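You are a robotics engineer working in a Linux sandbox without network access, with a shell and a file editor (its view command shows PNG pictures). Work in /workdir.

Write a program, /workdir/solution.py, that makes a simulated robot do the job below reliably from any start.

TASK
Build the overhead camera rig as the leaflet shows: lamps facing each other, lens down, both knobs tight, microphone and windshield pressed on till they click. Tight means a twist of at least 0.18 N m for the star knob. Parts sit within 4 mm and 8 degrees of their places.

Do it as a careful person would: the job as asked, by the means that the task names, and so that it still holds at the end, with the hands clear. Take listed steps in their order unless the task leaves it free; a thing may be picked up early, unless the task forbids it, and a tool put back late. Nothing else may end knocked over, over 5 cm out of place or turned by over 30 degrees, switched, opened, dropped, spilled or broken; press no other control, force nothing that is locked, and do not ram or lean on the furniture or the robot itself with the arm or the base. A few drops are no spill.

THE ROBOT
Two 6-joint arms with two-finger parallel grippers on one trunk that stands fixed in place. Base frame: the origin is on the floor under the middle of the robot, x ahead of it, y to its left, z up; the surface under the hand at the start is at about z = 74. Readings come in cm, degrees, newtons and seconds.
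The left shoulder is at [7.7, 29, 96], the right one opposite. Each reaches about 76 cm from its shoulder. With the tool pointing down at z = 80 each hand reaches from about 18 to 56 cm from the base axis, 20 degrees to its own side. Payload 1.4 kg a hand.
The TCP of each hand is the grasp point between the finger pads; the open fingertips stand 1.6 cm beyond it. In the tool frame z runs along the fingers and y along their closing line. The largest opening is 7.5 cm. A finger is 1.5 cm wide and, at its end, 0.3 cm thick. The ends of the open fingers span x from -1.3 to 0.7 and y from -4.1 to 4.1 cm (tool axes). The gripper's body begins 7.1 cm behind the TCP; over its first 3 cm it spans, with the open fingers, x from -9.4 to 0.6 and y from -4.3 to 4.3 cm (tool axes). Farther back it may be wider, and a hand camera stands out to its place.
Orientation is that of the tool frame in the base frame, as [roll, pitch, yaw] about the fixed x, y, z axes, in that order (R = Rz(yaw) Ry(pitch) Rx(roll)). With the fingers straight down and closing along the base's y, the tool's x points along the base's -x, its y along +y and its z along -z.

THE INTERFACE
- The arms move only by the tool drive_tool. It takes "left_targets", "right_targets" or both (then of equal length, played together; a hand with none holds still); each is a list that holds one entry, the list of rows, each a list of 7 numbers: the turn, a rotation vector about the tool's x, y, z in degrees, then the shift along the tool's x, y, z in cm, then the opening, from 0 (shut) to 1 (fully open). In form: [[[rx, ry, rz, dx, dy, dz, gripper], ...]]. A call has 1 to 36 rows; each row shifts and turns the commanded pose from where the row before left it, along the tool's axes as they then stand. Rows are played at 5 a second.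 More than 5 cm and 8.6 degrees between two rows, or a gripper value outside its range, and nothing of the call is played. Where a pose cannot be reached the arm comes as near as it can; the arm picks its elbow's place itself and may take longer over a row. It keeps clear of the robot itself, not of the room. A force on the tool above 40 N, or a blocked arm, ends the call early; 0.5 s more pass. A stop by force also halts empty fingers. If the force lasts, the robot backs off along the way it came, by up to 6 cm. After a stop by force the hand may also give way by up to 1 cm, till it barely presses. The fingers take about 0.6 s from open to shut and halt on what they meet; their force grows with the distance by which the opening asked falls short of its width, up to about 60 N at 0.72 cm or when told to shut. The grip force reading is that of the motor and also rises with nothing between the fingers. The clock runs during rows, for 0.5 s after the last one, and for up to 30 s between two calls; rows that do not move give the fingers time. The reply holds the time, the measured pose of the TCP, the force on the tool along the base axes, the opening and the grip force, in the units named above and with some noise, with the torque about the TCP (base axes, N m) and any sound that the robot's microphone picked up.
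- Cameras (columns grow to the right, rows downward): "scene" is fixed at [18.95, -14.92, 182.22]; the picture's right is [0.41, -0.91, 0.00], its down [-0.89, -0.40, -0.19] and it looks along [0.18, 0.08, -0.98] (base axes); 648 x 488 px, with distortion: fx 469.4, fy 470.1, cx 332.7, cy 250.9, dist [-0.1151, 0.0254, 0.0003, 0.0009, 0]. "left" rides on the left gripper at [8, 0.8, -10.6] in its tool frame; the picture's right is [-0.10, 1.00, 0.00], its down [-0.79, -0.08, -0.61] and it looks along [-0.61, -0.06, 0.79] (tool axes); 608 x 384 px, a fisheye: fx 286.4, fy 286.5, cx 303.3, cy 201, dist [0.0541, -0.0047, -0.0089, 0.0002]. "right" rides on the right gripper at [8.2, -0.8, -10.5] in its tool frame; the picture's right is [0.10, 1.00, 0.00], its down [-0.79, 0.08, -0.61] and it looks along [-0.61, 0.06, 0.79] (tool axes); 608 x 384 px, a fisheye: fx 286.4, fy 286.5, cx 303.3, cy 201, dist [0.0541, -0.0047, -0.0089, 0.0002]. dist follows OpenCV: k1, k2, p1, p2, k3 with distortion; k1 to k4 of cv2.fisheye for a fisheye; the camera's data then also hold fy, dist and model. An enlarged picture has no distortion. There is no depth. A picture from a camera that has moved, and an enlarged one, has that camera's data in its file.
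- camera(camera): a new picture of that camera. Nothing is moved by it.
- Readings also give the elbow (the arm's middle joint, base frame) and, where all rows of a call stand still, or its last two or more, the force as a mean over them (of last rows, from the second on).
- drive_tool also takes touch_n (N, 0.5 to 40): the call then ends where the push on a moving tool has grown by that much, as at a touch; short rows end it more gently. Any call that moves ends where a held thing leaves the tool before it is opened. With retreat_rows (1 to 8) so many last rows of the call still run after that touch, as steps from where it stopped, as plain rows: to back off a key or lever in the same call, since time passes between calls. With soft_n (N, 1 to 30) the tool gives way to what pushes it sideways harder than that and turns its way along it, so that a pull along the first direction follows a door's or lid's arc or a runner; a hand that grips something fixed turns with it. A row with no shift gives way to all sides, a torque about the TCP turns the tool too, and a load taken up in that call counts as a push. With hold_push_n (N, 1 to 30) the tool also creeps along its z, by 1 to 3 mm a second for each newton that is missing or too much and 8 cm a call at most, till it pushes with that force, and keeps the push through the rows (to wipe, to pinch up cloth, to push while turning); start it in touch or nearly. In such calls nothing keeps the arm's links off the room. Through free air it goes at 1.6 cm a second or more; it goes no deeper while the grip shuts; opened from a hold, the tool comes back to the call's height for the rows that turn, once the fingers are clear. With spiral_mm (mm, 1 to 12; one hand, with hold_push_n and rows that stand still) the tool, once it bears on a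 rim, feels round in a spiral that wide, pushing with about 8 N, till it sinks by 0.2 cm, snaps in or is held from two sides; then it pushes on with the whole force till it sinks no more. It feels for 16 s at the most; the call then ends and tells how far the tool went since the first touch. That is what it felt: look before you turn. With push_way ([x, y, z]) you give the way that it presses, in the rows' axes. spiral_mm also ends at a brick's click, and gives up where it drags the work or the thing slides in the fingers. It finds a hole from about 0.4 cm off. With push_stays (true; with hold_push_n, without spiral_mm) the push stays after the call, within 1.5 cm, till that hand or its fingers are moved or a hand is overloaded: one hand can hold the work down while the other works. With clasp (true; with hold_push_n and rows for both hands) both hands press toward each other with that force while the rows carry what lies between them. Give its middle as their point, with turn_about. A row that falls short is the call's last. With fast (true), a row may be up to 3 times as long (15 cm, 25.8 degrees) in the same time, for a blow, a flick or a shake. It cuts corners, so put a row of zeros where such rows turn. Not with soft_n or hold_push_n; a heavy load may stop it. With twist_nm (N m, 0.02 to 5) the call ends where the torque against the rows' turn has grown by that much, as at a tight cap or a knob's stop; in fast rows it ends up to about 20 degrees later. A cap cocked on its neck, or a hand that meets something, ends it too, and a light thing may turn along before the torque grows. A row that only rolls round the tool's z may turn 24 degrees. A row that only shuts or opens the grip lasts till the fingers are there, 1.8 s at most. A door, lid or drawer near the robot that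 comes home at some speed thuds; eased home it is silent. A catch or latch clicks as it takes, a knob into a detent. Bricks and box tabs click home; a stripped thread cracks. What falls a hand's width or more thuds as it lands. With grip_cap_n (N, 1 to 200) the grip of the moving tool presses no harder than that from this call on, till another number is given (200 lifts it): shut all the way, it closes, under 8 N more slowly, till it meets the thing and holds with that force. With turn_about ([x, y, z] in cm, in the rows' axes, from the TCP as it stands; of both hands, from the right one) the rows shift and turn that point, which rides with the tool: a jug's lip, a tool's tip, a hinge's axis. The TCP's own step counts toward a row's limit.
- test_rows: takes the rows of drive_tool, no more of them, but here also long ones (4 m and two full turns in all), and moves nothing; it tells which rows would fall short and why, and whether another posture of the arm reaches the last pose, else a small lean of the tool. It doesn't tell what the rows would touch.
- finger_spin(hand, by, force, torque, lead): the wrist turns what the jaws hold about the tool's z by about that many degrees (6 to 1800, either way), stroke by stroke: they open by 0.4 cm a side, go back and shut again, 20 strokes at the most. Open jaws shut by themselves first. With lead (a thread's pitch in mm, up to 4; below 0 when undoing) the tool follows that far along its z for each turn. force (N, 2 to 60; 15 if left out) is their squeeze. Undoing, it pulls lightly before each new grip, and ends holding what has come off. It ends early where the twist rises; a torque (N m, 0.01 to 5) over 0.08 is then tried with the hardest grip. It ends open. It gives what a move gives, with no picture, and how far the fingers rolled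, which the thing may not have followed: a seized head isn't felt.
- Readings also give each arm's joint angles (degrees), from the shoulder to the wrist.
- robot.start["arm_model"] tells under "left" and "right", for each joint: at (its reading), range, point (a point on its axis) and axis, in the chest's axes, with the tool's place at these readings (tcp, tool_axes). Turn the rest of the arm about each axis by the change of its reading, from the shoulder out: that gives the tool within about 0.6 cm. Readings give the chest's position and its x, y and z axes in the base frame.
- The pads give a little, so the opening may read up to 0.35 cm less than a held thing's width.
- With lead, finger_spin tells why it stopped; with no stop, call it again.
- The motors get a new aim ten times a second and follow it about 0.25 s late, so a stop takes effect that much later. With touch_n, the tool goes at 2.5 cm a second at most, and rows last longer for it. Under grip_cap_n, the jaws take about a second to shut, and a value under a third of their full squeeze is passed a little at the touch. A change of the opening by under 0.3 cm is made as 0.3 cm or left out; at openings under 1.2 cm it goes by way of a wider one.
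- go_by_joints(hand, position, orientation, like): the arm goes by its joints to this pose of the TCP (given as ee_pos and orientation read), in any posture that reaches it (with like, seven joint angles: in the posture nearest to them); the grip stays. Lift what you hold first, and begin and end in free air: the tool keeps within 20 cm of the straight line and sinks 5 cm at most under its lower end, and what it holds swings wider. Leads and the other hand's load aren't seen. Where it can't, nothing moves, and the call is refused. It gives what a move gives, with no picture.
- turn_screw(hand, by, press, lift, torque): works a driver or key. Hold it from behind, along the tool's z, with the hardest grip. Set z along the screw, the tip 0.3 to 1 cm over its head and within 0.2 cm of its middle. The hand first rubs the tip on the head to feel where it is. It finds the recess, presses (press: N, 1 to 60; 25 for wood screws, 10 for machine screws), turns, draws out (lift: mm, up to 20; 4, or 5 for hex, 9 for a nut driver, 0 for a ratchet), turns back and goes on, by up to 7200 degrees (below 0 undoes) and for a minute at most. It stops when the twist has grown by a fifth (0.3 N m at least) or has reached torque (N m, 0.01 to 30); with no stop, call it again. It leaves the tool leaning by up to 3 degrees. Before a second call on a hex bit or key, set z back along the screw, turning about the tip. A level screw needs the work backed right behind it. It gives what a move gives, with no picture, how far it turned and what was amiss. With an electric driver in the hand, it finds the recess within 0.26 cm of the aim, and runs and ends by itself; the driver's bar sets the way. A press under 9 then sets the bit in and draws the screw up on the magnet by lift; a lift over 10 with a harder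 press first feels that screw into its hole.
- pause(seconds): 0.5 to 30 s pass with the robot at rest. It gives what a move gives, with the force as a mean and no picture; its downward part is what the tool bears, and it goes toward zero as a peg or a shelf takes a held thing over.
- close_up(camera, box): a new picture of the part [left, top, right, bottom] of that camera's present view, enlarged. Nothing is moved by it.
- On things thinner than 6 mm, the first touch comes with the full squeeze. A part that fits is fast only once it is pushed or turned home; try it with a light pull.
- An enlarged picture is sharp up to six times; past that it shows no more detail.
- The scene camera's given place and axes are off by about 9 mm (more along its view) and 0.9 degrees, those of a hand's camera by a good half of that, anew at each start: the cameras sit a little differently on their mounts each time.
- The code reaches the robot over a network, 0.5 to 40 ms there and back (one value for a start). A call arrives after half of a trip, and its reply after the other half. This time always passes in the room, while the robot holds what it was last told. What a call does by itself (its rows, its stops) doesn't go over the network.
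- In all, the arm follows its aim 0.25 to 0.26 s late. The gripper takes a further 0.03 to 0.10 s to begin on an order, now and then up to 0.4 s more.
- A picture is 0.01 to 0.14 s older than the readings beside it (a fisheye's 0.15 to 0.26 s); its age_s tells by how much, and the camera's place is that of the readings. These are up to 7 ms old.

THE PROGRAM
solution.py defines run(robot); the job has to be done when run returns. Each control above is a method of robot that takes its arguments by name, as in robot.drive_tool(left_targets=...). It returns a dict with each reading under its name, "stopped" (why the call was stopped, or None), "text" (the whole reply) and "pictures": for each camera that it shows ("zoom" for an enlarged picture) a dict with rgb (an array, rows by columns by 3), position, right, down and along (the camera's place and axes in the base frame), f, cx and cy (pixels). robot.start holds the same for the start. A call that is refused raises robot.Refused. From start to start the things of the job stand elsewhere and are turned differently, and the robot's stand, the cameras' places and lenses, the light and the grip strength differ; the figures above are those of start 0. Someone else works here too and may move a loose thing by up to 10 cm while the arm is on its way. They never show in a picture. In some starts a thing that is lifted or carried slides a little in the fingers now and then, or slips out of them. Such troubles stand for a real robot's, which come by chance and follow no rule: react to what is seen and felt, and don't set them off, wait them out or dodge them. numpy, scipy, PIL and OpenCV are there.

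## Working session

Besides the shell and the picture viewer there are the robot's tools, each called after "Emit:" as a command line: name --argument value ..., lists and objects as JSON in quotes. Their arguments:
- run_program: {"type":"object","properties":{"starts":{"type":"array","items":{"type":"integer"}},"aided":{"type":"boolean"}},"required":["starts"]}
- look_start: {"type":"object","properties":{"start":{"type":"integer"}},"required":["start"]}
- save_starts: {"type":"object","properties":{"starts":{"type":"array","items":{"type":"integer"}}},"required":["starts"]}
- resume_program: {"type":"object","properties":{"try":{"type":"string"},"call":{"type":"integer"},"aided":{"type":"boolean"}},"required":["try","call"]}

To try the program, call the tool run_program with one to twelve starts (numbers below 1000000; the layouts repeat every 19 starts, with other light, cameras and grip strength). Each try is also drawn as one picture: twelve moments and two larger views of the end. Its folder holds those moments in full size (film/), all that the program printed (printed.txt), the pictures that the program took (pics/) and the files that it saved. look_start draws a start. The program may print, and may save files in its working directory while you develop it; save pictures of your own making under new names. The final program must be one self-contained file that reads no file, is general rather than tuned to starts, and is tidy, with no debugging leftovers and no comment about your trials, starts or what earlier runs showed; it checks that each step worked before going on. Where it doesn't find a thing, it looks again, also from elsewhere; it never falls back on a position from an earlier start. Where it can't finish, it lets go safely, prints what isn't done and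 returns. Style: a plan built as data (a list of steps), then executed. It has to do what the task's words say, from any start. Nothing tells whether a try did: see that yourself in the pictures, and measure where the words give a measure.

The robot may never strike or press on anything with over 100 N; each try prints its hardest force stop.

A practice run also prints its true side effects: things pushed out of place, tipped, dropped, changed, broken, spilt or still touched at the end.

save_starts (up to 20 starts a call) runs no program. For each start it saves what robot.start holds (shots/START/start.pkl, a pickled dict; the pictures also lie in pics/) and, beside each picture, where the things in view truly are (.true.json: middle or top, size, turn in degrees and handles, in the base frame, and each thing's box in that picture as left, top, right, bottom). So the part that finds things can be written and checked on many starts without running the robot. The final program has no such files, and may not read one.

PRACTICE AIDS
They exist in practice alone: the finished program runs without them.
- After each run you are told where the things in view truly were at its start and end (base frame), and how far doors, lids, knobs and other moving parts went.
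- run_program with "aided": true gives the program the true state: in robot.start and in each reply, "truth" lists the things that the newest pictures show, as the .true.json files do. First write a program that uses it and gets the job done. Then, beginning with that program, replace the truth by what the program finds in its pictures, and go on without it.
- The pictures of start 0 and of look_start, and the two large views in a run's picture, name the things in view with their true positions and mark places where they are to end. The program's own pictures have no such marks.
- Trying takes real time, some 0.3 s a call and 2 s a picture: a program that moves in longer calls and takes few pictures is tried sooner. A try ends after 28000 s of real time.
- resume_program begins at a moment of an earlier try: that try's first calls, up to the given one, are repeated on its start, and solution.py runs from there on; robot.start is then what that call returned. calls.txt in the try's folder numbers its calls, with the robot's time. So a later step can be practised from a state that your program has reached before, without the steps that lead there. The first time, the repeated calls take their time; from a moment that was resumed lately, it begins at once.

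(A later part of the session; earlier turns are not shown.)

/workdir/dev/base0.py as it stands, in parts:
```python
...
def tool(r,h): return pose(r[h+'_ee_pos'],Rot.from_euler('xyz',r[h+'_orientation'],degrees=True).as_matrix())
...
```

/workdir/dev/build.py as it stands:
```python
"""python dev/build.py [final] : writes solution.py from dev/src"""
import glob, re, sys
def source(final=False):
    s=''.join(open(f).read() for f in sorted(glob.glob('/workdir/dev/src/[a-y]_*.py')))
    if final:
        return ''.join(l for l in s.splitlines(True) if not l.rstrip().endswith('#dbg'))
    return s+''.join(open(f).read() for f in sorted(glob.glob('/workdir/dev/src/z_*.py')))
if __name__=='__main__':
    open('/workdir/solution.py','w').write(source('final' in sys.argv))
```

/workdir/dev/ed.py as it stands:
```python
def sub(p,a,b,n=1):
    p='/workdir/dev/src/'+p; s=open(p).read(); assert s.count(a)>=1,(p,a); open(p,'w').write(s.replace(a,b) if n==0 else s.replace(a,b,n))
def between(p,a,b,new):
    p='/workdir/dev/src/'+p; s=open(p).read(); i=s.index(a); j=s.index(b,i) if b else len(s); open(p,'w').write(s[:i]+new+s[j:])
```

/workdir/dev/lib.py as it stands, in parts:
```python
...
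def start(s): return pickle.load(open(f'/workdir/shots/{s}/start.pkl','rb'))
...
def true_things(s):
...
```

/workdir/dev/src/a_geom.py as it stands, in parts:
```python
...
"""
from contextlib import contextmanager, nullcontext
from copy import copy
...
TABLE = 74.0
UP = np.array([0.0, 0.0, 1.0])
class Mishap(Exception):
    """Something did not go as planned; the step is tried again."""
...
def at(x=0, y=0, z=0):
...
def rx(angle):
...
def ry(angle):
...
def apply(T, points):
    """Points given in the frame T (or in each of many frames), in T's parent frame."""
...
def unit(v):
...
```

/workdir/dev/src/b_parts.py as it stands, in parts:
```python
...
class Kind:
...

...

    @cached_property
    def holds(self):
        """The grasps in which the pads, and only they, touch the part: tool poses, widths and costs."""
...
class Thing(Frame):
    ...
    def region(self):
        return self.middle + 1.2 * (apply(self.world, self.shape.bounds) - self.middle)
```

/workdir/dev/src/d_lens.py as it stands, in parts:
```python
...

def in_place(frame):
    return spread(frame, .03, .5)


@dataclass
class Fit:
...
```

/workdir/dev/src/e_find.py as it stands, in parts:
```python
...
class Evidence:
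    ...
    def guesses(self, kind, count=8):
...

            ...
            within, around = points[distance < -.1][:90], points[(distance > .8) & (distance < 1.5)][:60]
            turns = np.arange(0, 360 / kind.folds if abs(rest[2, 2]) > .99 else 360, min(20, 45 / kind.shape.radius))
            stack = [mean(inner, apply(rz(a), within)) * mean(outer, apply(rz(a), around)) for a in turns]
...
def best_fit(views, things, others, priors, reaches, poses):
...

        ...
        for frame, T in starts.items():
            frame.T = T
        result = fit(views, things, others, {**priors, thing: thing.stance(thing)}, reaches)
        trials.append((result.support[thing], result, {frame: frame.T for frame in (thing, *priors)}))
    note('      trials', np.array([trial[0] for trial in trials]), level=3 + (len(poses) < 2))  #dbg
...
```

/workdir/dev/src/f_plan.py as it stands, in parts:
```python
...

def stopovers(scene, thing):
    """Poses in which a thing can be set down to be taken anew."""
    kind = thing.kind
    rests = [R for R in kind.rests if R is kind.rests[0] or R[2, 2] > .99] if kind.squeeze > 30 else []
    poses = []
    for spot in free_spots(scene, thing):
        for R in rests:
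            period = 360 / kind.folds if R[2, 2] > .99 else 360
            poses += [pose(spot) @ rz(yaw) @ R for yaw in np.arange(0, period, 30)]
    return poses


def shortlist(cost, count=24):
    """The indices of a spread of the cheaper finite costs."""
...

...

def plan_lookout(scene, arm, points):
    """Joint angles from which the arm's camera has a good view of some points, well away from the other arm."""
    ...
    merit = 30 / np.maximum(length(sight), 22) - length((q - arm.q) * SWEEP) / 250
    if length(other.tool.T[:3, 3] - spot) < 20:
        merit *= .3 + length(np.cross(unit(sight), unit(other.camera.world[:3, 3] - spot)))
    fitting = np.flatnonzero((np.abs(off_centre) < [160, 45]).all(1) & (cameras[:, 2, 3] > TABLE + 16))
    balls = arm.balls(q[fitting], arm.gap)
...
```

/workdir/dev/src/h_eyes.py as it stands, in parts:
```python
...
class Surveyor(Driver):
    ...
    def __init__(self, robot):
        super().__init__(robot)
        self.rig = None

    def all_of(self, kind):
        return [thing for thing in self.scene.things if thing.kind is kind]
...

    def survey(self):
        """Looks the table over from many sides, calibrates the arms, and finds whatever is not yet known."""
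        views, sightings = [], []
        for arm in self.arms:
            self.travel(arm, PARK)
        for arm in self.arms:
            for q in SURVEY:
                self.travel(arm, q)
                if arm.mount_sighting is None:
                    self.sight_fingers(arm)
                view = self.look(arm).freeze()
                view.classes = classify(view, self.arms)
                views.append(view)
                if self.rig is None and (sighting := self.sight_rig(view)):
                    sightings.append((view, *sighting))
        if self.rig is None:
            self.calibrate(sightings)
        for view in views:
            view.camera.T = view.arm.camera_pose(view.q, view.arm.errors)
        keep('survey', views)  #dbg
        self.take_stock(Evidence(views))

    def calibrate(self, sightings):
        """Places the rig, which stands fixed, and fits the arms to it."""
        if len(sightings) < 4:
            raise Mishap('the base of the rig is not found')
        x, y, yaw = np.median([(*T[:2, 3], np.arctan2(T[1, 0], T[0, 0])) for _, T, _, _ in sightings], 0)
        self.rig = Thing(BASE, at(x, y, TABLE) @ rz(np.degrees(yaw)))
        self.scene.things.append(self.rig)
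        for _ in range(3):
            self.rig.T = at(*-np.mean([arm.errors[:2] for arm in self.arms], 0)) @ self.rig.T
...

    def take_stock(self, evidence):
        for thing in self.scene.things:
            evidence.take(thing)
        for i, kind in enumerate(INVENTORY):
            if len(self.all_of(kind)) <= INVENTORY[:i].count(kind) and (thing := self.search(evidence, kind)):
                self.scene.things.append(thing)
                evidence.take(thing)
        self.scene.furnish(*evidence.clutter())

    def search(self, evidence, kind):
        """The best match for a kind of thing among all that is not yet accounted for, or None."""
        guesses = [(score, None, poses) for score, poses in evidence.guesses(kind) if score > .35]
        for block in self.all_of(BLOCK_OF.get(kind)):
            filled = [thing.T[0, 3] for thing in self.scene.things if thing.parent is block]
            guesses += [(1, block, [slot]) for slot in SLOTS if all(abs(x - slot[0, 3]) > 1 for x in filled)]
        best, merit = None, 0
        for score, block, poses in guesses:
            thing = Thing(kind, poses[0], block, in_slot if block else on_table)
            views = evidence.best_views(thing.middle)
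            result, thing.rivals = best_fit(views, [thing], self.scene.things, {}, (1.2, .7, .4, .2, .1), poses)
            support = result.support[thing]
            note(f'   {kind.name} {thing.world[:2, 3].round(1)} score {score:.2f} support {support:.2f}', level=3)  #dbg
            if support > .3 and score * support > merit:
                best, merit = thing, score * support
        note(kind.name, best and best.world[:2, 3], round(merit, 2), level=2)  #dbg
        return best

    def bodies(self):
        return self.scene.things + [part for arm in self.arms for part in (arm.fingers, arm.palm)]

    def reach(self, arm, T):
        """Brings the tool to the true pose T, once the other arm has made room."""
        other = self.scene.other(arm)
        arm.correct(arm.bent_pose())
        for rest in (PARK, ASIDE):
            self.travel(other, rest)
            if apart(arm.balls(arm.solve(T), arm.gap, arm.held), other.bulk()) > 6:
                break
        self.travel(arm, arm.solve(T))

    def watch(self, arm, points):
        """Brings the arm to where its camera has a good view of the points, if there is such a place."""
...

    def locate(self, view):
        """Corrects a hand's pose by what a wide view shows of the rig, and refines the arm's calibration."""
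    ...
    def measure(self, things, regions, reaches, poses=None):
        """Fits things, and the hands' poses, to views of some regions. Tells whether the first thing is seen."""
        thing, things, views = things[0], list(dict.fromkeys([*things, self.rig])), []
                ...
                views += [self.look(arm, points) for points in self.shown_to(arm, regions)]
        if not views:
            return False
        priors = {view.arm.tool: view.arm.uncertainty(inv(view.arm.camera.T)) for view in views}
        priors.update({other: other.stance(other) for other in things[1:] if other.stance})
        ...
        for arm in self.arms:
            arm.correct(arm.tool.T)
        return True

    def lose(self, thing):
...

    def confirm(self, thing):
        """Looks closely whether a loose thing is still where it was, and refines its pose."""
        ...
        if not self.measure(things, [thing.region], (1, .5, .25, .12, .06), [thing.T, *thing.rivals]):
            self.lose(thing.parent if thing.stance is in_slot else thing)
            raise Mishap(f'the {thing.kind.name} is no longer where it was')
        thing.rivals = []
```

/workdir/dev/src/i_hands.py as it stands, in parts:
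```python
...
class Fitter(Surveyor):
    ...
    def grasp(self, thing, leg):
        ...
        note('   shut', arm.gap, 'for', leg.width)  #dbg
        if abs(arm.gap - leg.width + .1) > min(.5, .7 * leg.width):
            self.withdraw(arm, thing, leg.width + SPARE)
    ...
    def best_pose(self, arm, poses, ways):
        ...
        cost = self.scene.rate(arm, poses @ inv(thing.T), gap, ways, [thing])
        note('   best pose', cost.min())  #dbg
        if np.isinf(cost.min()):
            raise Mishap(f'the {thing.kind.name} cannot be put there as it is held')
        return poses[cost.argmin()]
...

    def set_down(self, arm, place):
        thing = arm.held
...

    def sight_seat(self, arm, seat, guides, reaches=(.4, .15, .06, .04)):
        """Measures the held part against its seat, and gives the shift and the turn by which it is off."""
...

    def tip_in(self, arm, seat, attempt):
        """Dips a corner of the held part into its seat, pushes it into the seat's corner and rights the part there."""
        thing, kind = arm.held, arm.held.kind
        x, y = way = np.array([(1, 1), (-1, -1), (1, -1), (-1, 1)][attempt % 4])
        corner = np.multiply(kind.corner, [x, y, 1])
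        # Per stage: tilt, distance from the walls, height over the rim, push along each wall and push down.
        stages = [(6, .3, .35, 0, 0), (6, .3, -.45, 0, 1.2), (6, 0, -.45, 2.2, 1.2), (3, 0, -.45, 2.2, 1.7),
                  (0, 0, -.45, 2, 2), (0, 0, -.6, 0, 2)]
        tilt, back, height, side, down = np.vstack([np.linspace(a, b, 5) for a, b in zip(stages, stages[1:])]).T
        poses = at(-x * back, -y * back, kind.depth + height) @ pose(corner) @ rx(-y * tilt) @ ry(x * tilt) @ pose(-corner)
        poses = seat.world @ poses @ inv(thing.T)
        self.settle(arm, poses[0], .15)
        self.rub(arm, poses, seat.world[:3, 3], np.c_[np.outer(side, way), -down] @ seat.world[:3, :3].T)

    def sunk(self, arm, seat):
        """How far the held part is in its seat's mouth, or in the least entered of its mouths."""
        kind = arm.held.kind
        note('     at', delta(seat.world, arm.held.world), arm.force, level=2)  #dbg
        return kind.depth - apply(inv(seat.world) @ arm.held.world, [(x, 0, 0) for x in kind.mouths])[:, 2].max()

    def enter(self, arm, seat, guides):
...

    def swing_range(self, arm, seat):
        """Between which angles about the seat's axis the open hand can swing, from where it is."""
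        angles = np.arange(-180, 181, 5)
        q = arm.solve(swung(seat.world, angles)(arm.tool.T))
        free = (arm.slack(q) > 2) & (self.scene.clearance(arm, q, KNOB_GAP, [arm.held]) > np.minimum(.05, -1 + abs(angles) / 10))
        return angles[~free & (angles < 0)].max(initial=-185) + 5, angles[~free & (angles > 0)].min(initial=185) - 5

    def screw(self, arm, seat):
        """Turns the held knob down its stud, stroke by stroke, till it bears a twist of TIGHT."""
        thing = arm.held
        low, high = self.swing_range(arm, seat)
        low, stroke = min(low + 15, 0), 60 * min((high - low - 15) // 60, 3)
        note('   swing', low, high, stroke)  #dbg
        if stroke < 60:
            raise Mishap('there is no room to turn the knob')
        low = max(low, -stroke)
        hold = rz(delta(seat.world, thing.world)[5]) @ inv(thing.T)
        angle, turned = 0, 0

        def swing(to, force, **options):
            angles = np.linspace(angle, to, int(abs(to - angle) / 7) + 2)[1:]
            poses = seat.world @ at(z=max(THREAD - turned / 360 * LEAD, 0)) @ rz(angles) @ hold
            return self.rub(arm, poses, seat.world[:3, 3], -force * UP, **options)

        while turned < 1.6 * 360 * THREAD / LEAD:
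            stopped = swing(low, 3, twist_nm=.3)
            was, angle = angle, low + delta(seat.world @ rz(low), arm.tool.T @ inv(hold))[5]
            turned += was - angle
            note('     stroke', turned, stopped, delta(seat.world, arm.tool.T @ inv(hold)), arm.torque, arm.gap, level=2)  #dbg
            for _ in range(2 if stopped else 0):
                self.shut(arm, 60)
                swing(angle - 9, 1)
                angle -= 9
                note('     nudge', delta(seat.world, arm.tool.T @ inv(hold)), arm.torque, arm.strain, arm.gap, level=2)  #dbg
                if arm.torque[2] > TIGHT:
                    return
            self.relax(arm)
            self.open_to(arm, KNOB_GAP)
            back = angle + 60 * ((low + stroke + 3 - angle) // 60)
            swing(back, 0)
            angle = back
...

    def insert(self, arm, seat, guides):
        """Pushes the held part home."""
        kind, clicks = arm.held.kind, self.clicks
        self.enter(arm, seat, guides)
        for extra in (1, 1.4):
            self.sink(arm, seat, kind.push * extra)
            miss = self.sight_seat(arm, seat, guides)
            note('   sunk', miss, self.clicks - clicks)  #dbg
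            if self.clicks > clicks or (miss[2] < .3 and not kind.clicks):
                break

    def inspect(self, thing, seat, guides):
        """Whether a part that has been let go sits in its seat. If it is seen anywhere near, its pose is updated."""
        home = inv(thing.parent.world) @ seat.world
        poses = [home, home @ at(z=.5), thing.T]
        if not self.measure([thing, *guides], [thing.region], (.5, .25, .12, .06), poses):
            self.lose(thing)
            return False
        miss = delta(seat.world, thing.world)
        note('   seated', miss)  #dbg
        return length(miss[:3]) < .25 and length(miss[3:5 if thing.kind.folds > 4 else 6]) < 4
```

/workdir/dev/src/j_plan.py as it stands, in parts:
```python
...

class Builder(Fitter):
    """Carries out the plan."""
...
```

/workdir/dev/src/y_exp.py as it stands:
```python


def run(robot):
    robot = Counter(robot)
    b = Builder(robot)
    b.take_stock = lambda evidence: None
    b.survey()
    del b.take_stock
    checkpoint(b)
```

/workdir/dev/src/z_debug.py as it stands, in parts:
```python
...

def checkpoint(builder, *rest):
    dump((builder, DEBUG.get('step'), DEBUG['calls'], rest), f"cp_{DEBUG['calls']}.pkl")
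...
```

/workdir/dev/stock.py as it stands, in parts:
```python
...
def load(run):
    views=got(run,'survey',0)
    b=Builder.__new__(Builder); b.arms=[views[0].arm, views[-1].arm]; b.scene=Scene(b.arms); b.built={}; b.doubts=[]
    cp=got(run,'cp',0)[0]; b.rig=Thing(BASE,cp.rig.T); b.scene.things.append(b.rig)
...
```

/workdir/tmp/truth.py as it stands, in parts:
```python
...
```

```bash
cd /workdir && export OMP_NUM_THREADS=1 && python - <<'E'
exec(open('dev/ed.py').read())
between('h_eyes.py','    def take_stock(','    def bodies(','''    def take_stock(self, evidence):
        """Forgets the loose things that are not where they were, and searches for all that are missing."""
        for thing in [thing for thing in self.scene.things if thing.stance in (on_table, in_slot)]:
            was = thing.T
            if self.match(evidence, thing, [was]) < .35:
                self.lose(thing)
            elif length(delta(was, thing.T)[:3]) < .5:
                thing.T = was
        for thing in self.scene.things:
            evidence.take(thing)
        for i, kind in enumerate(INVENTORY):
            if len(self.all_of(kind)) <= INVENTORY[:i].count(kind) and (thing := self.search(evidence, kind)):
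                self.scene.things.append(thing)
                evidence.take(thing)
        self.scene.furnish(*evidence.clutter())

    def match(self, evidence, thing, poses):
        """Fits a thing to the survey's views from the best of some poses, and tells how well they bear it out."""
        views = evidence.best_views(thing.middle)
        result, rivals = best_fit(views, [thing], self.scene.things, {}, (1.2, .7, .4, .2, .1), poses)
        thing.rivals = rivals or thing.rivals
        return result.support[thing]

    def candidates(self, evidence, kind):
        """Things of a kind where there may be one, each with a score and its likely poses."""
        for block in self.all_of(BLOCK_OF.get(kind)):
            filled = [thing.T[0, 3] for thing in self.scene.things if thing.parent is block]
            yield from [(1, Thing(kind, slot, block, in_slot), [slot])
                        for slot in SLOTS if all(abs(x - slot[0, 3]) > 1 for x in filled)]
        yield from ((score, Thing(kind, poses[0], None, on_table), poses)
                    for score, poses in evidence.guesses(kind) if score > .35)

    def search(self, evidence, kind):
        """The best match for a kind of thing among all that is not yet accounted for, or None."""
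        best, merit = None, 0
        for score, thing, poses in self.candidates(evidence, kind):
            if .8 * score < merit:
                break
            support = self.match(evidence, thing, poses)
            if support < .55 and thing.parent is None and .55 * score > merit:
                middle = pose(thing.middle * [1, 1, 0])
                support = self.match(evidence, thing, middle @ rz([0, 30, 60, 90, -30, -60, -90]) @ inv(middle) @ thing.T)
            note(f'   {kind.name} {thing.world[:2, 3].round(1)} score {score:.2f} support {support:.2f}', level=3)  #dbg
            score *= .6 ** sum(other is kind and length(spot - thing.middle) < 3 for other, spot in self.letdowns)
            if support > .3 and score * support > merit:
                best, merit = thing, score * support
        note(kind.name, best and best.world[:2, 3], round(merit, 2), level=2)  #dbg
        return best

''')
sub('h_eyes.py',"        self.rig = None\n","        self.rig = None\n        self.letdowns = []      # where a close look did not show the kind of thing that was expected\n")
sub('h_eyes.py',"""            self.lose(thing.parent if thing.stance is in_slot else thing)
""","""            self.letdowns.append((thing.kind, thing.middle))
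            self.lose(thing.parent if thing.stance is in_slot else thing)
""")
E
sed -i 's/b.doubts=\[\]/b.letdowns=[]/' dev/stock.py
cat > tmp/a.py <<'E'
exec(open('/workdir/dev/stock.py').read())
for run in RUNS[int(sys.argv[1])::2]:
    b,views,true=load(run); t0=time.time(); ev=Evidence(views); b.take_stock(ev); t1=time.time()
    odd=[]
    for t in true:
        fs=b.all_of(t.kind)
        if not fs: continue
        f=min(fs,key=lambda f:length(f.middle-t.middle))
        ang=min(length(delta(t.world@S,f.world)[3:]) for S in t.kind.symmetries)
        if ang>9 and t.kind is not KNOB: odd.append((t.kind.name,round(ang),len(f.rivals)))
    n=len(b.scene.things); old=list(b.scene.things); b.take_stock(Evidence(views))
    print(run[9:],round(t1-t0),judge(b,true),odd,'relost',[t.kind.name for t in old if t not in b.scene.things],flush=True)
E
(python tmp/a.py 0 > tmp/o1.txt 2>&1 & python tmp/a.py 1 > tmp/o2.txt 2>&1; wait); cat tmp/o1.txt tmp/o2.txt
```

```text
101 18 [('orange filter', [52.0, -44.0], [[53.0, -44.0]])] [('microphone', 165, 0)] relost []
104 21 [] [('microphone', 130, 0)] relost []
95 14 [] [('microphone', 165, 0)] relost []
97 11 [] [('microphone', 165, 0)] relost []
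22 11 [] [('microphone', 166, 0)] relost []
43 12 [] [('microphone', 166, 0), ('windshield', 176, 1)] relost []
103 11 [] [('microphone', 166, 0)] relost []
105 14 [] [('microphone', 166, 2)] relost []
96 12 [] [('microphone', 166, 0), ('windshield', 178, 1)] relost []
99 22 [] [('camera', 90, 4), ('microphone', 165, 0), ('windshield', 178, 1)] relost []
26 12 [] [('lamp', 178, 2), ('microphone', 166, 0)] relost []
```

```bash
cd /workdir && export OMP_NUM_THREADS=1 && cat > tmp/a.py <<'E'
exec(open('/workdir/dev/stock.py').read())
ims=[]
for run,kinds in (('025_start104',[MICROPHONE]),('025_start101',[FILTER_BLOCK,BLUE_FILTER,ORANGE_FILTER]),('025_start99',[CAMERA])):
    b,views,true=load(run); ev=Evidence(views); b.take_stock(ev)
    th=[b.all_of(k)[0] for k in kinds]; t=th[0]; row=[]
    print([(x.parent is not None) for x in th], [delta(next(u for u in true if u.kind is x.kind).world,x.world).round(1) for x in th])
    for v in ev.best_views(t.middle,5):
        im=draw(v,th,b.scene.things,k=2); p=v.pixels(t.middle[None])[0]*2; row.append(cv2.getRectSubPix(im,(240,180),tuple(map(float,p))))
    ims.append(np.hstack(row+[np.zeros((180,240,3),np.uint8)]*(5-len(row))))
cv2.imwrite('tmp/a.png',np.vstack(ims)[...,::-1])
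E
python tmp/a.py
```

```text
[False] [array([  -0.6,   -2.1,    5.1, -130.8,   -0. ,  -16. ])]
[False, True, True] [array([ -0. ,  -0.5,  -0. ,   0. ,  -0. , 172. ]), array([ -0. ,   0.1,  -0.1,   0.2,  -2.6, 179.3]), array([ -0. ,  -0.3,  -0.1,   0.9,   7.3, 178.5])]
[False] [array([ 0.2,  2.5,  2. , 89.8, -0.9, -0.8])]
```

View /workdir/tmp/a.png

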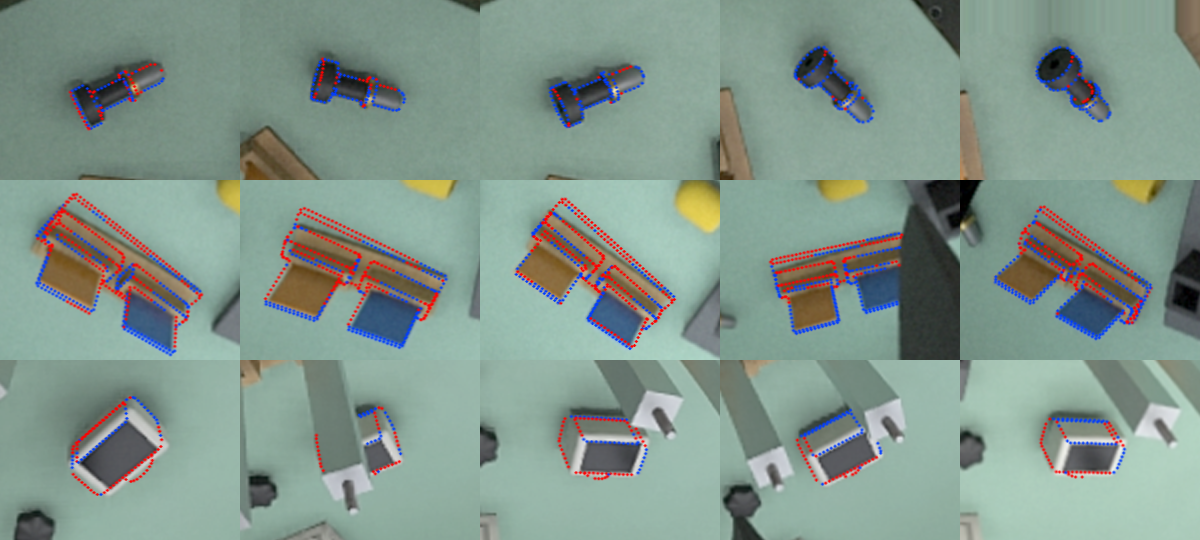

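```bash
cd /workdir && export OMP_NUM_THREADS=1 && python - <<'E'
exec(open('dev/ed.py').read())
sub('b_parts.py','''        return self.middle + 1.2 * (apply(self.world, self.shape.bounds) - self.middle)
''','''        return self.middle + 1.2 * (apply(self.world, self.shape.bounds) - self.middle)

    def variants(self):
        """Its pose, and other ways in which it could lie on the same spot."""
        spot = at(*self.middle[:2], apply(self.world, self.shape.corners)[:, 2].min())
        poses = list(spot @ rz(np.array([0, -45, 45, -90, 90]) / self.shape.radius) @ inv(spot) @ self.world)
        for rest in self.kind.rests if self.shape.radius < 6 else ():
            poses += list(spot @ rz(np.arange(0, self.kind.period(rest), 30)) @ rest)
        return poses
''')
sub('b_parts.py','''    @cached_property
    def holds(self):''','''    def period(self, rest):
        """The least turn on the table after which it looks the same."""
        return 360 / self.folds if abs(rest[2, 2]) > .99 else 360

    @cached_property
    def holds(self):''')
sub('e_find.py',"np.arange(0, 360 / kind.folds if abs(rest[2, 2]) > .99 else 360, min(20, 45 / kind.shape.radius))","np.arange(0, kind.period(rest), min(20, 45 / kind.shape.radius))")
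between('f_plan.py','def stopovers(','def shortlist(','''def stopovers(scene, thing):
    """Poses in which a thing can be set down to be taken anew."""
    kind = thing.kind
    rests = [R for R in kind.rests if R is kind.rests[0] or R[2, 2] > .99] if kind.squeeze > 30 else []
    return [pose(spot) @ rz(yaw) @ R for spot in free_spots(scene, thing)
            for R in rests for yaw in np.arange(0, kind.period(R), 30)]


''')
between('h_eyes.py','    def search(','    def bodies(','''    def search(self, evidence, kind):
        """The best match for a kind of thing among all that is not yet accounted for, or None."""
        best, merit = None, 0
        for score, thing, poses in self.candidates(evidence, kind):
            if .8 * score < merit:
                break
            support = self.match(evidence, thing, poses)
            if thing.parent is None and .3 < support < .62 and (support + .12) * score > merit:
                support = self.match(evidence, thing, thing.variants())
            note(f'   {kind.name} {thing.world[:2, 3].round(1)} score {score:.2f} support {support:.2f}', level=3)  #dbg
            score *= .6 ** sum(other is kind and length(spot - thing.middle) < 3 for other, spot in self.letdowns)
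            if support > .3 and score * support > merit:
                best, merit = thing, score * support
        note(kind.name, best and best.world[:2, 3], round(merit, 2), level=2)  #dbg
        return best

''')
sub('h_eyes.py',"thing.rivals = rivals or thing.rivals","thing.rivals = (rivals or thing.rivals)[:4]")
sub('h_eyes.py','''"""Fits things, and the hands' poses, to views of some regions. Tells whether the first thing is seen."""''','''"""Fits things, and the hands' poses, to views of some regions. Tells how well the first is seen, or 0."""''')
sub('h_eyes.py',"""        if not views:
            return False
""","""        if not views:
            return 0
""")
sub('h_eyes.py',"""                frame.T = T
            return False
""","""                frame.T = T
            return 0
""")
sub('h_eyes.py',"""            arm.correct(arm.tool.T)
        return True
""","""            arm.correct(arm.tool.T)
        return result.clearest[thing]
""")
between('h_eyes.py','    def confirm(',None,'''    def doubt(self, thing):
        """Forgets a thing that is not as it seemed, so that other places are favoured in the next search."""
        self.letdowns.append((thing.kind, thing.middle))
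        self.lose(thing.parent if thing.stance is in_slot else thing)

    def confirm(self, thing):
        """Looks closely whether a loose thing is still where it was, and refines its pose."""
        things, reaches = [thing] + [thing.parent] * (thing.parent is not None), (1, .5, .25, .12, .06)
        support = self.measure(things, [thing.region], reaches, [thing.T, *thing.rivals])
        if support < .68 and thing.parent is None:
            support = self.measure(things, [thing.region], (1.6, *reaches), thing.variants())
        if not support:
            self.doubt(thing)
            raise Mishap(f'the {thing.kind.name} is no longer where it was')
        thing.rivals = []
''')
between('h_eyes.py','    def survey(','    def calibrate(','''    def survey(self):
        """Looks the table over from many sides, calibrates the arms, and finds whatever is not yet known.

        Each further survey looks from other places."""
        views, sightings = [], []
        places = SURVEY + min(self.surveys, 1) * np.random.default_rng(self.surveys).uniform(-8, 8, SURVEY.shape)
        self.surveys += 1
        for arm in self.arms:
            self.travel(arm, PARK)
        for arm in self.arms:
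            for q in places:
                if self.surveys > 1 and (arm.slack(q) < 2 or self.scene.clearance(arm, q, arm.gap) < MARGIN):
                    continue
                self.travel(arm, q)
                if arm.mount_sighting is None:
                    self.sight_fingers(arm)
                view = self.look(arm).freeze()
                view.classes = classify(view, self.arms)
                views.append(view)
                if self.rig is None and (sighting := self.sight_rig(view)):
                    sightings.append((view, *sighting))
            self.travel(arm, PARK)
        if self.rig is None:
            self.calibrate(sightings)
        for view in views:
            view.camera.T = view.arm.camera_pose(view.q, view.arm.errors)
        keep('survey', views)  #dbg
        self.take_stock(Evidence(views))

''')
sub('h_eyes.py',"        self.rig = None\n        self.letdowns","        self.rig, self.surveys = None, 0\n        self.letdowns")
sub('d_lens.py','''def in_place(frame):
    return spread(frame, .03, .5)
''','''def in_place(frame):
    """The rig has some play, and the more so the higher up."""
    sway = .03 + .006 * (frame.world[2, 3] - TABLE)
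    return spread(frame, (sway, sway, .03), .5)
''')
between('i_hands.py','    def tip_in(','    def sunk(','''    def tip_in(self, arm, seat, attempt):
        """Dips a corner of the held part into its seat, pushes it into the seat's corner and rights the part there."""
        thing, kind, options = arm.held, arm.held.kind, []
        # Per stage: tilt, distance from the walls, height over the rim, push toward each wall and push down.
        stages = [(6, .3, .35, 0, 0), (6, .3, -.45, 0, 1.2), (6, 0, -.45, 2.2, 1.2), (3, 0, -.45, 2.2, 1.7),
                  (0, 0, -.45, 2, 2), (0, 0, -.6, 0, 2)]
        tilt, back, height, side, down = np.vstack([np.linspace(a, b, 5) for a, b in zip(stages, stages[1:])]).T
        for x, y in (1, 1), (-1, -1), (1, -1), (-1, 1):
            corner = pose(np.multiply(kind.corner, [x, y, 1]))
            poses = at(-x * back, -y * back, kind.depth + height) @ corner @ rx(-y * tilt) @ ry(x * tilt) @ inv(corner)
            poses, forces = seat.world @ poses @ inv(thing.T), np.c_[x * side, y * side, -down] @ seat.world[:3, :3].T
            q = arm.solve(poses[[0, 9]])
            room = min(arm.slack(q).min(), 4 * self.scene.clearance(arm, q[0], arm.gap, other_arm=False))
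            options.append((room, poses, forces))
        options.sort(key=lambda option: -option[0])
        _, poses, forces = options[attempt % max(1, sum(option[0] > 2 for option in options))]
        self.settle(arm, poses[0], .15)
        self.rub(arm, poses, seat.world[:3, 3], forces)

''')
between('i_hands.py','    def swing_range(','    def insert(','''    def swing_range(self, arm, seat):
        """Where a stroke of the hand about the seat's axis can end, and how long it can be (in whole lobes)."""
        angles = np.arange(-180, 181, 5)
        q = arm.solve(swung(seat.world, angles)(arm.tool.T))
        room = self.scene.clearance(arm, q, KNOB_GAP, [arm.held])
        blocked = (arm.slack(q) < 1) | (room < min(room[angles == 0] - .25, .1))
        low = angles[blocked & (angles < 0)].max(initial=-185) + 20
        high = angles[blocked & (angles > 0)].min(initial=185) - 5
        stroke = 60 * min((high - low) // 60, 3)
        note('   swing', low, high, stroke)  #dbg
        if stroke < 60 or low > -10:
            raise Mishap('there is no room to turn the knob')
        return max(low, -stroke), stroke

    def screw(self, arm, seat):
        """Turns the held knob down its stud, stroke by stroke, till it bears a twist of TIGHT."""
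        self.travel(self.scene.other(arm), PARK)
        end, stroke = self.swing_range(arm, seat)
        hold = rz(delta(seat.world, arm.held.world)[5]) @ inv(arm.held.T)
        angle, turned = 0, 0

        def swing(to, force, **options):
            """Gives the angle that the hand has got to."""
            angles = np.linspace(angle, to, int(abs(to - angle) / 7) + 2)[1:]
            poses = seat.world @ at(z=max(THREAD - turned / 360 * LEAD, 0)) @ rz(angles) @ hold
            self.rub(arm, poses, seat.world[:3, 3], -force * UP, **options)
            return to + delta(seat.world @ rz(to), arm.tool.T @ inv(hold))[5]

        while turned < 1.5 * 360 * THREAD / LEAD:
            was, angle = angle, swing(end, 3, twist_nm=.3)
            turned += was - angle
            note('     stroke', turned, delta(seat.world, arm.tool.T @ inv(hold)), arm.torque, arm.gap, level=2)  #dbg
            for _ in range(2 if angle > end + 4 or arm.torque[2] > .2 else 0):
                self.shut(arm, 60)
                angle = swing(angle - 9, 1)
                note('     nudge', delta(seat.world, arm.tool.T @ inv(hold)), arm.torque, arm.strain, arm.gap, level=2)  #dbg
                if arm.torque[2] > TIGHT and turned > 180 * THREAD / LEAD:
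                    return
            self.relax(arm)
            self.open_to(arm, KNOB_GAP)
            angle = swing(angle + 60 * ((end + stroke + 3 - angle) // 60), 0)
            self.shut(arm, 20)
            if arm.gap < 2.3:
                self.lose(arm.held)
                raise Mishap('the knob has come off')
        raise Mishap('the knob does not get tight')

''')
between('i_hands.py','    def insert(',None,'''    def insert(self, arm, seat, guides):
        """Pushes the held part home."""
        kind, clicks = arm.held.kind, self.clicks
        self.enter(arm, seat, guides)
        for extra in (1, 1.3, 1.3):
            if self.clicks == clicks:
                self.sink(arm, seat, kind.push * extra)
            if kind.clicks and self.clicks > clicks:
                return
            miss = self.sight_seat(arm, seat, guides)
            note('   sunk', miss, self.clicks - clicks)  #dbg
            if miss[2] < .3 and not kind.clicks:
                return
        self.lift(arm, self.sunk(arm, seat) + 1)
        raise Mishap(f'the {kind.name} does not go home')

    def inspect(self, thing, seat, guides):
        """Whether a part that has been let go sits in its seat. In doubt, it is looked at again from elsewhere."""
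        home, seen = inv(thing.parent.world) @ seat.world, False
        for arm in None, *self.arms:
            if arm:
                self.watch(arm, thing.region, elsewhere=True)
            if self.measure([thing, *guides], [thing.region], (.5, .25, .12, .06), [home, home @ at(z=.5), thing.T]):
                miss, seen = delta(seat.world, thing.world), True
                note('   seated', miss)  #dbg
                if length(miss[:3]) < .27 and length(miss[3:5 if thing.kind.round else 6]) < 4:
                    return True
        if not seen:
            self.lose(thing)
        return False
''')
between('i_hands.py','    def set_down(','    def sight_seat(','''    def set_down(self, arm, places):
        """Puts the held part down in the best of some poses."""
        thing = arm.held
        place = self.best_pose(arm, combine(places, thing.kind.symmetries[::3 if thing.kind.round else 1]), [raised(LIFT)])
        self.reach(arm, raised(LIFT)(place) @ inv(thing.T))
        with suppress(Mishap):
            self.check_hold(arm)
        self.settle(arm, raised(.5)(place) @ inv(thing.T), .2)
        self.press(arm, raised(-.15)(place) @ inv(thing.T), thing.middle, .5)
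        self.let_go(arm, None, on_table)
        thing.T = place

''')
sub('i_hands.py',"""        if np.isinf(cost.min()):
            raise Mishap(f'the {thing.kind.name} cannot""","""        if not np.isfinite(cost).any():
            raise Mishap(f'the {thing.kind.name} cannot""")
sub('i_hands.py',"        note('   best pose', cost.min())  #dbg\n","        note('   best pose', cost.min(initial=np.inf))  #dbg\n")
sub('i_hands.py',"if abs(arm.gap - leg.width + .1) > min(.5, .7 * leg.width):","if abs(arm.gap - leg.width + .15) > min(.55, .6 * leg.width):")
sub('a_geom.py',"from contextlib import contextmanager, nullcontext","from contextlib import contextmanager, nullcontext, suppress")
between('h_eyes.py','    def watch(','    def locate(','''    def watch(self, arm, points, elsewhere=False):
        """Brings the arm to where its camera has a good view of the points, if there is such a place."""
        q = plan_lookout(self.scene, arm, points, elsewhere)
        if q is not None:
            with suppress(Mishap):
                self.travel(arm, q)

''')
sub('f_plan.py','def plan_lookout(scene, arm, points):','def plan_lookout(scene, arm, points, elsewhere):')
sub('f_plan.py',"""    if length(other.tool.T[:3, 3] - spot) < 20:
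        merit *= .3 + length(np.cross(unit(sight), unit(other.camera.world[:3, 3] - spot)))
""","""    for viewer in [other] * int(length(other.tool.T[:3, 3] - spot) < 20) + [arm] * elsewhere:
        merit *= .3 + length(np.cross(unit(sight), unit(viewer.camera.world[:3, 3] - spot)))
""")
between('j_plan.py','class Builder(',None,'''ATTEMPTS = 8


class Builder(Fitter):
    """Carries out the plan."""

    def __init__(self, robot):
        super().__init__(robot)
        self.built = {}

    def part_for(self, step):
        """The loose part of the step's kind that is in hand, else the rightmost, as the plan takes that side first."""
        loose = [thing for thing in self.all_of(step.kind) if thing not in self.built.values()]
        return min(loose, key=lambda thing: (thing.stance not in (in_hand, in_seat), thing.world[1, 3]), default=None)

    def seat_for(self, step):
        places = [Frame(step.place, self.built.get(name, self.rig)) for name in step.on]
        return Span(*places) if len(places) == 2 else places[0]

    @contextmanager
    def foresee(self, step):
        """Makes the scene, for a while, what it will be when a step is due."""
        things, built = self.scene.things, self.built
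        self.built = dict(built)
        for earlier in PLAN[len(built):PLAN.index(step)]:
            part = self.part_for(earlier)
            self.built[earlier.name] = Thing(earlier.kind, self.seat_for(earlier).world)
            self.scene.things = [thing for thing in self.scene.things if thing is not part] + [self.built[earlier.name]]
        try:
            yield
        finally:
            self.scene.things, self.built = things, built

    def shut_in(self, step):
        """The later steps, each with its part, whose parts would be hard to get at once this step is done."""
        def pick_cost(thing, when):
            with self.foresee(when):
                return min(rate_picks(self.scene, arm, thing).cost.min() for arm in self.arms)

        following = PLAN[PLAN.index(step) + 1:]
        for later in following:
            with self.foresee(later):
                thing = self.part_for(later)
            if thing and min(pick_cost(thing, later), pick_cost(thing, following[0])) > pick_cost(thing, step) + 4:
                yield later, thing

    def take(self, thing, step, direct=True):
        """Picks up a step's part. Gives the arm if it can seat the part; else the part is set down in a better place."""
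        near = self.arms[int(thing.middle[1] < 0)]
        self.travel(self.scene.other(near), PARK)
        self.watch(near, thing.region)
        self.confirm(thing)
        with self.foresee(step):
            seat = self.seat_for(step).world
        leg = plan_carry(self.scene, thing, seat, lambda: self.foresee(step), direct)
        if leg.arm is None:
            if direct:
                self.doubt(thing)
            raise Mishap(f'the {step.name} is out of reach')
        note('   leg', leg.arm.name, leg.cost, 'width', leg.width, 'lean', angle_between(leg.pick[:3, 2], -UP), angle_between(leg.hold[:3, 2], -UP), 'hold', leg.hold[:3, 3], 'via', None if leg.stopover is None else leg.stopover[:3, 3])  #dbg
        height = LIFT + (thing.kind.depth if thing.stance is in_seat else 0)
        self.grasp(thing, leg)
        self.lift(leg.arm, height)
        if leg.stopover is None:
            return leg.arm
        self.set_down(leg.arm, leg.stopover)
        return None

    def fetch(self, step):
        """Gets the step's part into a hand that can seat it."""
        for _ in range(4):
            if self.part_for(step) is None:
                self.survey()
            thing = self.part_for(step)
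            if thing is None:
                raise Mishap(f'the {step.name} is not found')
            if arm := next((arm for arm in self.arms if arm.held is thing), None) or self.take(thing, step):
                return arm
        raise Mishap(f'no hold is found for the {step.name}')

    def install(self, step):
        arm, kind = self.fetch(step), step.kind
        thing, place = arm.held, self.seat_for(step)
        guides = [self.built.get(name, self.rig) for name in step.on + step.guides]
        chosen = self.best_pose(arm, seat_poses(kind, place.world), seat_ways(kind, place.world))
        seat, parent = Frame(inv(place.world) @ chosen, place), guides[0] if len(step.on) == 1 else self.rig
        self.reach(arm, raised(kind.depth + 2.5)(chosen) @ inv(thing.T))
        mouths = np.vstack([apply(chosen @ at(x), box(2.5, 2.5, (kind.depth, kind.depth + 2.5))) for x in kind.mouths])
        self.watch(self.scene.other(arm), mouths)
        self.sight_seat(arm, seat, guides, (.8, .4, .2, .1, .05))
        checkpoint(self, arm, seat, guides)  #dbg
        if kind is KNOB:
            self.enter(arm, seat, guides)
            self.screw(arm, seat)
        else:
            self.insert(arm, seat, guides)
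        proven = kind is KNOB or kind.clicks
        if proven:
            thing.T = inv(arm.tool.T) @ seat.world @ rz(delta(seat.world, thing.world)[5])
        self.let_go(arm, parent, in_seat)
        if not (proven or self.inspect(thing, seat, guides)):
            raise Mishap(f'the {step.name} does not sit right')
        thing.stance, self.built[step.name] = in_place, thing

    def recover(self, put_down):
        """Gets the hands into free air after a mishap, and finds out what they still hold."""
        for arm in self.arms:
            self.relax(arm)
            if arm.held and arm.gap < .1:
                self.lose(arm.held)
            if not arm.held and arm.opening == 0:
                self.open_to(arm, arm.gap + 2)
            if self.scene.clearance(arm, arm.q, arm.gap, load=arm.held) < .5:
                self.slide(arm, raised(2)(arm.tool.T) if arm.held else backed(2.5)(arm.tool.T))
            if arm.held and put_down:
                self.set_down(arm, stopovers(self.scene, arm.held))

    def persist(self, name, action, *arguments, attempts=ATTEMPTS):
        """Tries an action till it works, and tells whether it did."""
        for attempt in range(attempts):
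            try:
                action(*arguments)
                return True
            except (Mishap, self.robot.Refused) as mishap:
                print(f'{name}: {mishap}')
                note('MISHAP', mishap); checkpoint(self)  #dbg
            with suppress(Mishap, self.robot.Refused):
                self.recover(put_down=attempt % 2 == 1 or attempt == attempts - 1)
        return False

    def build(self):
        if not self.rig and not self.persist('survey', self.survey):
            return
        for step in PLAN[len(self.built):]:
            note('==', step.name); checkpoint(self)  #dbg
            for later, thing in self.shut_in(step):
                note('   shut in', later.name)  #dbg
                self.persist(later.name, self.take, thing, later, False, attempts=1)
            if not self.persist(step.name, self.install, step):
                return

    def finish(self):
        """Leaves the hands empty and clear of everything."""
        for arm in self.arms:
            with suppress(Mishap, self.robot.Refused):
                if arm.held:
                    self.let_go(arm, None, on_table)
                self.travel(arm, PARK)
''')
open('dev/src/y_exp.py','w').write('''

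def run(robot):
    robot = Counter(robot)  #dbg
    builder = resumed(robot) or Builder(robot)  #dbg
    builder.build()
    builder.finish()
    undone = [step.name for step in PLAN if step.name not in builder.built]
    print('Not done: ' + ', '.join(undone) if undone else 'The rig is built.')
''')
sub('z_debug.py','def checkpoint(','''def resumed(robot):
    if robot.start.get('time_s', 9) > 1:
        b, first, DEBUG['calls'], rest = restore(open('/workdir/dev/resume.txt').read().strip(), robot)
        for t in b.scene.things: t.shape = t.kind.shape
        if os.path.exists('/workdir/dev/trial.py'):
            exec(open('/workdir/dev/trial.py').read(), globals())
            trial(b, *rest)
        return b


def checkpoint(''')
E
cat > tmp/a.py <<'E'
exec(open('/workdir/dev/stock.py').read())
for run in RUNS[int(sys.argv[1])::2]:
    b,views,true=load(run); t0=time.time(); ev=Evidence(views); b.take_stock(ev); t1=time.time()
    odd=[]
    for t in true:
        fs=b.all_of(t.kind)
        if not fs: continue
        f=min(fs,key=lambda f:length(f.middle-t.middle))
        ang=min(length(delta(t.world@S,f.world)[3:]) for S in t.kind.symmetries)
        if ang>6 and t.kind not in (KNOB,MICROPHONE): odd.append((t.kind.name,round(ang),len(f.rivals)))
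    print(run[9:],round(t1-t0),judge(b,true),odd,flush=True)
    dump(b,f'/workdir/tmp/stock_{run[9:]}.pkl')
E
(python tmp/a.py 0 > tmp/o1.txt 2>&1 & python tmp/a.py 1 > tmp/o2.txt 2>&1; wait); cat tmp/o1.txt tmp/o2.txt
```

```text
101 16 [('orange filter', [52.0, -44.0], [[52.0, -42.0]]), ('blue filter', [53.0, -38.0], []), ('filter block', [53.0, -41.0], [[53.0, -39.0]])] []
104 25 [] []
95 15 [] []
97 10 [] []
22 15 [] []
43 14 [] [('windshield', 176, 1)]
103 11 [] []
105 17 [] []
96 12 [] [('windshield', 178, 1)]
99 16 [] [('windshield', 178, 1)]
26 24 [] [('lamp', 178, 4)]
```

```bash
cd /workdir && export OMP_NUM_THREADS=1 && python - <<'E'
exec(open('dev/ed.py').read())
between('b_parts.py','    def variants(',None,'''    def variants(self):
        """Its pose, and other ways in which it could lie on the same spot."""
        spot, radius = at(*self.middle[:2], apply(self.world, self.shape.corners)[:, 2].min()), self.shape.radius
        poses = spot @ rz(np.array([0, -45, 45, -90, 90]) / radius) @ inv(spot) @ self.world
        if radius > 6:
            return list(combine(poses, at([0, -1.5, 1.5, 0, 0], [0, 0, 0, -.8, .8])))
        return [*poses, *[spot @ rz(yaw) @ R for R in self.kind.rests for yaw in np.arange(0, self.kind.period(R), 30)]]
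''')
sub('h_eyes.py',"if thing.parent is None and .3 < support < .62 and (support + .12) * score > merit:","if thing.parent is None and .25 < support < .66 and (support + .15) * score > merit:")
E
(python tmp/a.py 0 > tmp/o1.txt 2>&1 & python tmp/a.py 1 > tmp/o2.txt 2>&1; wait); cat tmp/o1.txt tmp/o2.txt; ls -t tmp/t?.py | head -3; grep -l plan_carry tmp/*.py dev/*.py
```

```text
101 17 [] []
104 32 [] []
95 39 [] []
97 17 [] []
22 18 [] []
43 17 [] [('windshield', 176, 1)]
103 14 [] []
105 20 [] []
96 13 [] [('windshield', 178, 1)]
99 19 [] [('windshield', 178, 1)]
26 34 [] [('lamp', 178, 4)]
tmp/t7.py
tmp/t6.py
tmp/t5.py
tmp/_sol.py
tmp/t2.py
tmp/t3.py
tmp/t7.py
```

```bash
cd /workdir && export OMP_NUM_THREADS=1 && cat > dev/dry.py <<'E'
exec(open('/workdir/dev/lib.py').read())
DEBUG['level']=0
HAVE={int(p.split('_')[-1][:-4])%19:p for p in glob.glob('/workdir/tmp/stock_*.pkl')}
def builder(s):
    if s in HAVE:
        b=restore(HAVE[s])
    else:
        b=Builder.__new__(Builder); b.arms=[Arm(n,start(s)) for n in ('left','right')]; b.scene=Scene(b.arms); b.built={}; b.letdowns=[]
        b.scene.things=true_things(s); b.rig=b.all_of(BASE)[0]
        for t in b.scene.things:
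            if t.kind is not BASE: t.stance=on_table
            if t.kind in BLOCK_OF: t.attach(b.all_of(BLOCK_OF[t.kind])[0]); t.stance=in_slot
        xy=grid(*FLOOR_PLAN); h=np.zeros(xy.shape[:2]); leaf=[t for t in truth(s) if t['name']=='leaflet']
        if leaf:
            c=leaf[0]['centre']; d=xy[...,0]-(c[0]-9.5); h=np.where((d>0)&(abs(xy[...,1]-c[1])<22),np.minimum(1.5+2.1*d,35),0)
        h[xy[...,1]>b.rig.T[1,3]+51]=10
        b.scene.furnish(h,(h==0)&(xy[...,0]>17.5)&(xy[...,1]>b.rig.T[1,3]-52)); b.leaf=bool(leaf)
    for t in b.scene.things: t.shape=t.kind.shape
    for a in b.arms: a.q=PARK; a.correct(a.bent_pose())
    return b
def plan(b,thing,step,direct=True):
    with b.foresee(step): seat=b.seat_for(step).world
    return plan_carry(b.scene,thing,seat,lambda:b.foresee(step),direct),seat
def dry(s):
    b=builder(s); out=[]; t0=time.time()
    for step in PLAN:
        for later,thing in b.shut_in(step):
            leg,_=plan(b,thing,later,False); out.append(f'<{later.name} {leg.cost:.0f}>')
            if leg.arm: thing.T,thing.parent,thing.stance=leg.stopover,None,on_table
        thing=b.part_for(step); txt=''
        for k in range(3):
            leg,seat=plan(b,thing,step); txt+=f'{leg.cost:.0f}'+(leg.arm.name[0] if leg.arm else '')
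            if leg.stopover is None: break
            thing.T,thing.parent,thing.stance=leg.stopover,None,on_table
        out.append(txt if leg.arm else f'!!{step.name}{txt}{thing.middle[:2].round()}')
        thing.T,thing.parent,thing.stance=seat,None,in_place; b.built[step.name]=thing
    print(s,'*' if s in HAVE else ' ' if b.leaf else '?',' '.join(out),f'({time.time()-t0:.0f}s)',flush=True)
if __name__=='__main__' and len(sys.argv)>1:
    for s in eval(sys.argv[1]): dry(s)
E
(python dev/dry.py "range(0,19,2)" > tmp/o1.txt 2>&1 & python dev/dry.py "range(1,19,2)" > tmp/o2.txt 2>&1; wait); cat tmp/o1.txt tmp/o2.txt
```

```text
0 * 10r5r 9l4l 2r 1l 3r 3r 3r 2l 9r 4r 4l 3r 7l3r (23s)
2 * 9r4r 4r 2r 2r 3r 3r 14l5r 3l 4r 4r 5l 4r 4r (21s)
4 * 9r4r 4r 3r 2l 3r 3r 3r 2l 4r 9l4r 9l4l 3r 3l (20s)
6 * 10r5r 4r 1r 1r 3r 3r 3r 2l 4r 4r 4r 3r 6l3r (21s)
8 * 10r4r 4r 2r 1l 2r 3r 4r 2l 4r 4r 5l 4r 5l (20s)
10 * 10r4r 13r4r 1r 3l 3r 3r 4r 2l 4r 4r 4r 3r 3r (21s)
12 ? 10r4r 4r 1r 2r 2r 3r 3r 2l 4r 4r 4r 3r 6l (20s)
14 ? 9r4r 4r 1r 2r 7r 7r 4l 2l 4r 4r 4l 3r 5l (20s)
16 ? 9r4r 4r 2r 3l 3r 3r 4l 2l <right knob 12> 4r 4r 4l 4r 4l (19s)
18 ? 4r !!windshieldinf[ 70. -29.] 8r1r 2r 3r 4r 3r 3l 8r 5r !!left knobinf[48. 25.] 5r 7l4r (21s)
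1 * 4r 8r4r 1r 1l 3r 3r 5r 2l 4r 4r 4l 4r 4l (22s)
3 * 5r 9r4r 1r 2l 3r 4r 3l 2l 4l 9l4r 7l 6r 4l (20s)
5 * 12r4l 8r 2r 2l 3r 4r 3l 2l 4l 4r 4l 7r3l 4l (21s)
7 * 9r4r 4r 2r 4l1l 3r 3r 3r 2l 4r 5r 4l 3r 4r (21s)
9 * 4r 4r 6r2r 1l 3r 4r 5l 2l 4r 10l4r 6l 7r4r 4l (20s)
11 ? 10r4r 8r4r 1r 3l 3r 3r 5l 3l 5r 11l4r 5l 4r 7l4r (19s)
13 ? 9r4r 4r 3r 2l 2r 3r 3r 2l <right knob 10> 4r 4r 5l 4r 4r (20s)
15 ? 4r 4r 2r 2l 3r 3r 3r 2l 4l 6l 7l 5r 4r (20s)
17 ? 5r 15r4r 8r2r 2l 3r 3r 4r 2l 5r !!right knobinf[66. -6.] 4l 4r 5l (19s)
```

```bash
cd /workdir && export OMP_NUM_THREADS=1 && cat > tmp/a.py <<'E'
import sys; sys.argv=sys.argv[:1]
exec(open('/workdir/dev/dry.py').read())
for s,kind,xy in ((17,KNOB,(66,-6)),(18,KNOB,(48,25)),(18,WINDSHIELD,(70,-29))):
    b=builder(s); t=min(b.all_of(kind),key=lambda t:length(t.middle[:2]-xy))
    print(s,kind.name,'rig',b.rig.T[:2,3],'near',[(o.kind.name,o.middle[:2].round()) for o in b.scene.things if o is not t and length((o.middle-t.middle)[:2])<17], 'yaw', t.world[:2,2].round(2))
    row=[]
    for step in PLAN[:11 if kind is KNOB else 2]:
        with b.foresee(step): row.append('/'.join(f'{rate_picks(b.scene,a,t,ask).cost.min():.0f}' for a in b.arms for ask in (0,1)))
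    print('  ',row)
    with b.foresee(PLAN[10]): print('  seat',[rate_seats(b.scene,a,t,b.seat_for(PLAN[10]).world).cost.min() for a in b.arms] if kind is KNOB else '')
    b.scene.things=[t,b.rig]; print('  alone',[rate_picks(b.scene,a,t,True).cost.min() for a in b.arms])
E
python tmp/a.py; python - <<'E'
import cv2, numpy as np, glob
ims=[cv2.imread(glob.glob(f'/workdir/shots/{s}/pics/*scene.png')[0]) for s in (17,18)]
cv2.imwrite('/workdir/tmp/a.png',np.hstack(ims))
E
```

```text
17 star knob rig [51.5 -6. ] near [('windshield', array([ 66., -21.])), ('base', array([52., -6.]))] yaw [0. 0.]
   ['inf/inf/inf/5', 'inf/inf/inf/5', 'inf/inf/inf/7', 'inf/inf/inf/7', 'inf/inf/inf/7', 'inf/inf/inf/7', 'inf/inf/inf/7', 'inf/inf/inf/7', 'inf/inf/inf/7', 'inf/inf/inf/inf', 'inf/inf/inf/inf']
  seat [np.float64(1.596047788973479), np.float64(inf)]
  alone [np.float64(inf), np.float64(4.507730296173158)]
18 star knob rig [ 56.5 -11. ] near [('post', array([55., 18.])), ('lamp', array([36., 17.])), ('post', array([57., 12.])), ('camera', array([53., 34.])), ('star knob', array([47., 19.])), ('post block', array([56., 15.]))] yaw [0. 0.]
   ['1/1/inf/inf', '1/1/inf/inf', '1/1/inf/inf', '1/1/inf/inf', '1/1/inf/inf', '1/1/inf/inf', '1/1/inf/inf', '1/1/inf/inf', '1/1/inf/inf', '1/1/inf/inf', '1/1/inf/inf']
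  seat [np.float64(1.906872853150166), np.float64(3.4185254409216914)]
  alone [np.float64(1.0799614256101921), np.float64(inf)]
18 windshield rig [ 56.5 -11. ] near [('lamp', array([ 71., -18.])), ('blue filter', array([ 56., -32.])), ('filter block', array([ 55., -36.]))] yaw [ 0.83 -0.56]
   ['inf/inf/inf/inf', 'inf/inf/inf/inf']
  seat 
  alone [np.float64(inf), np.float64(inf)]
```

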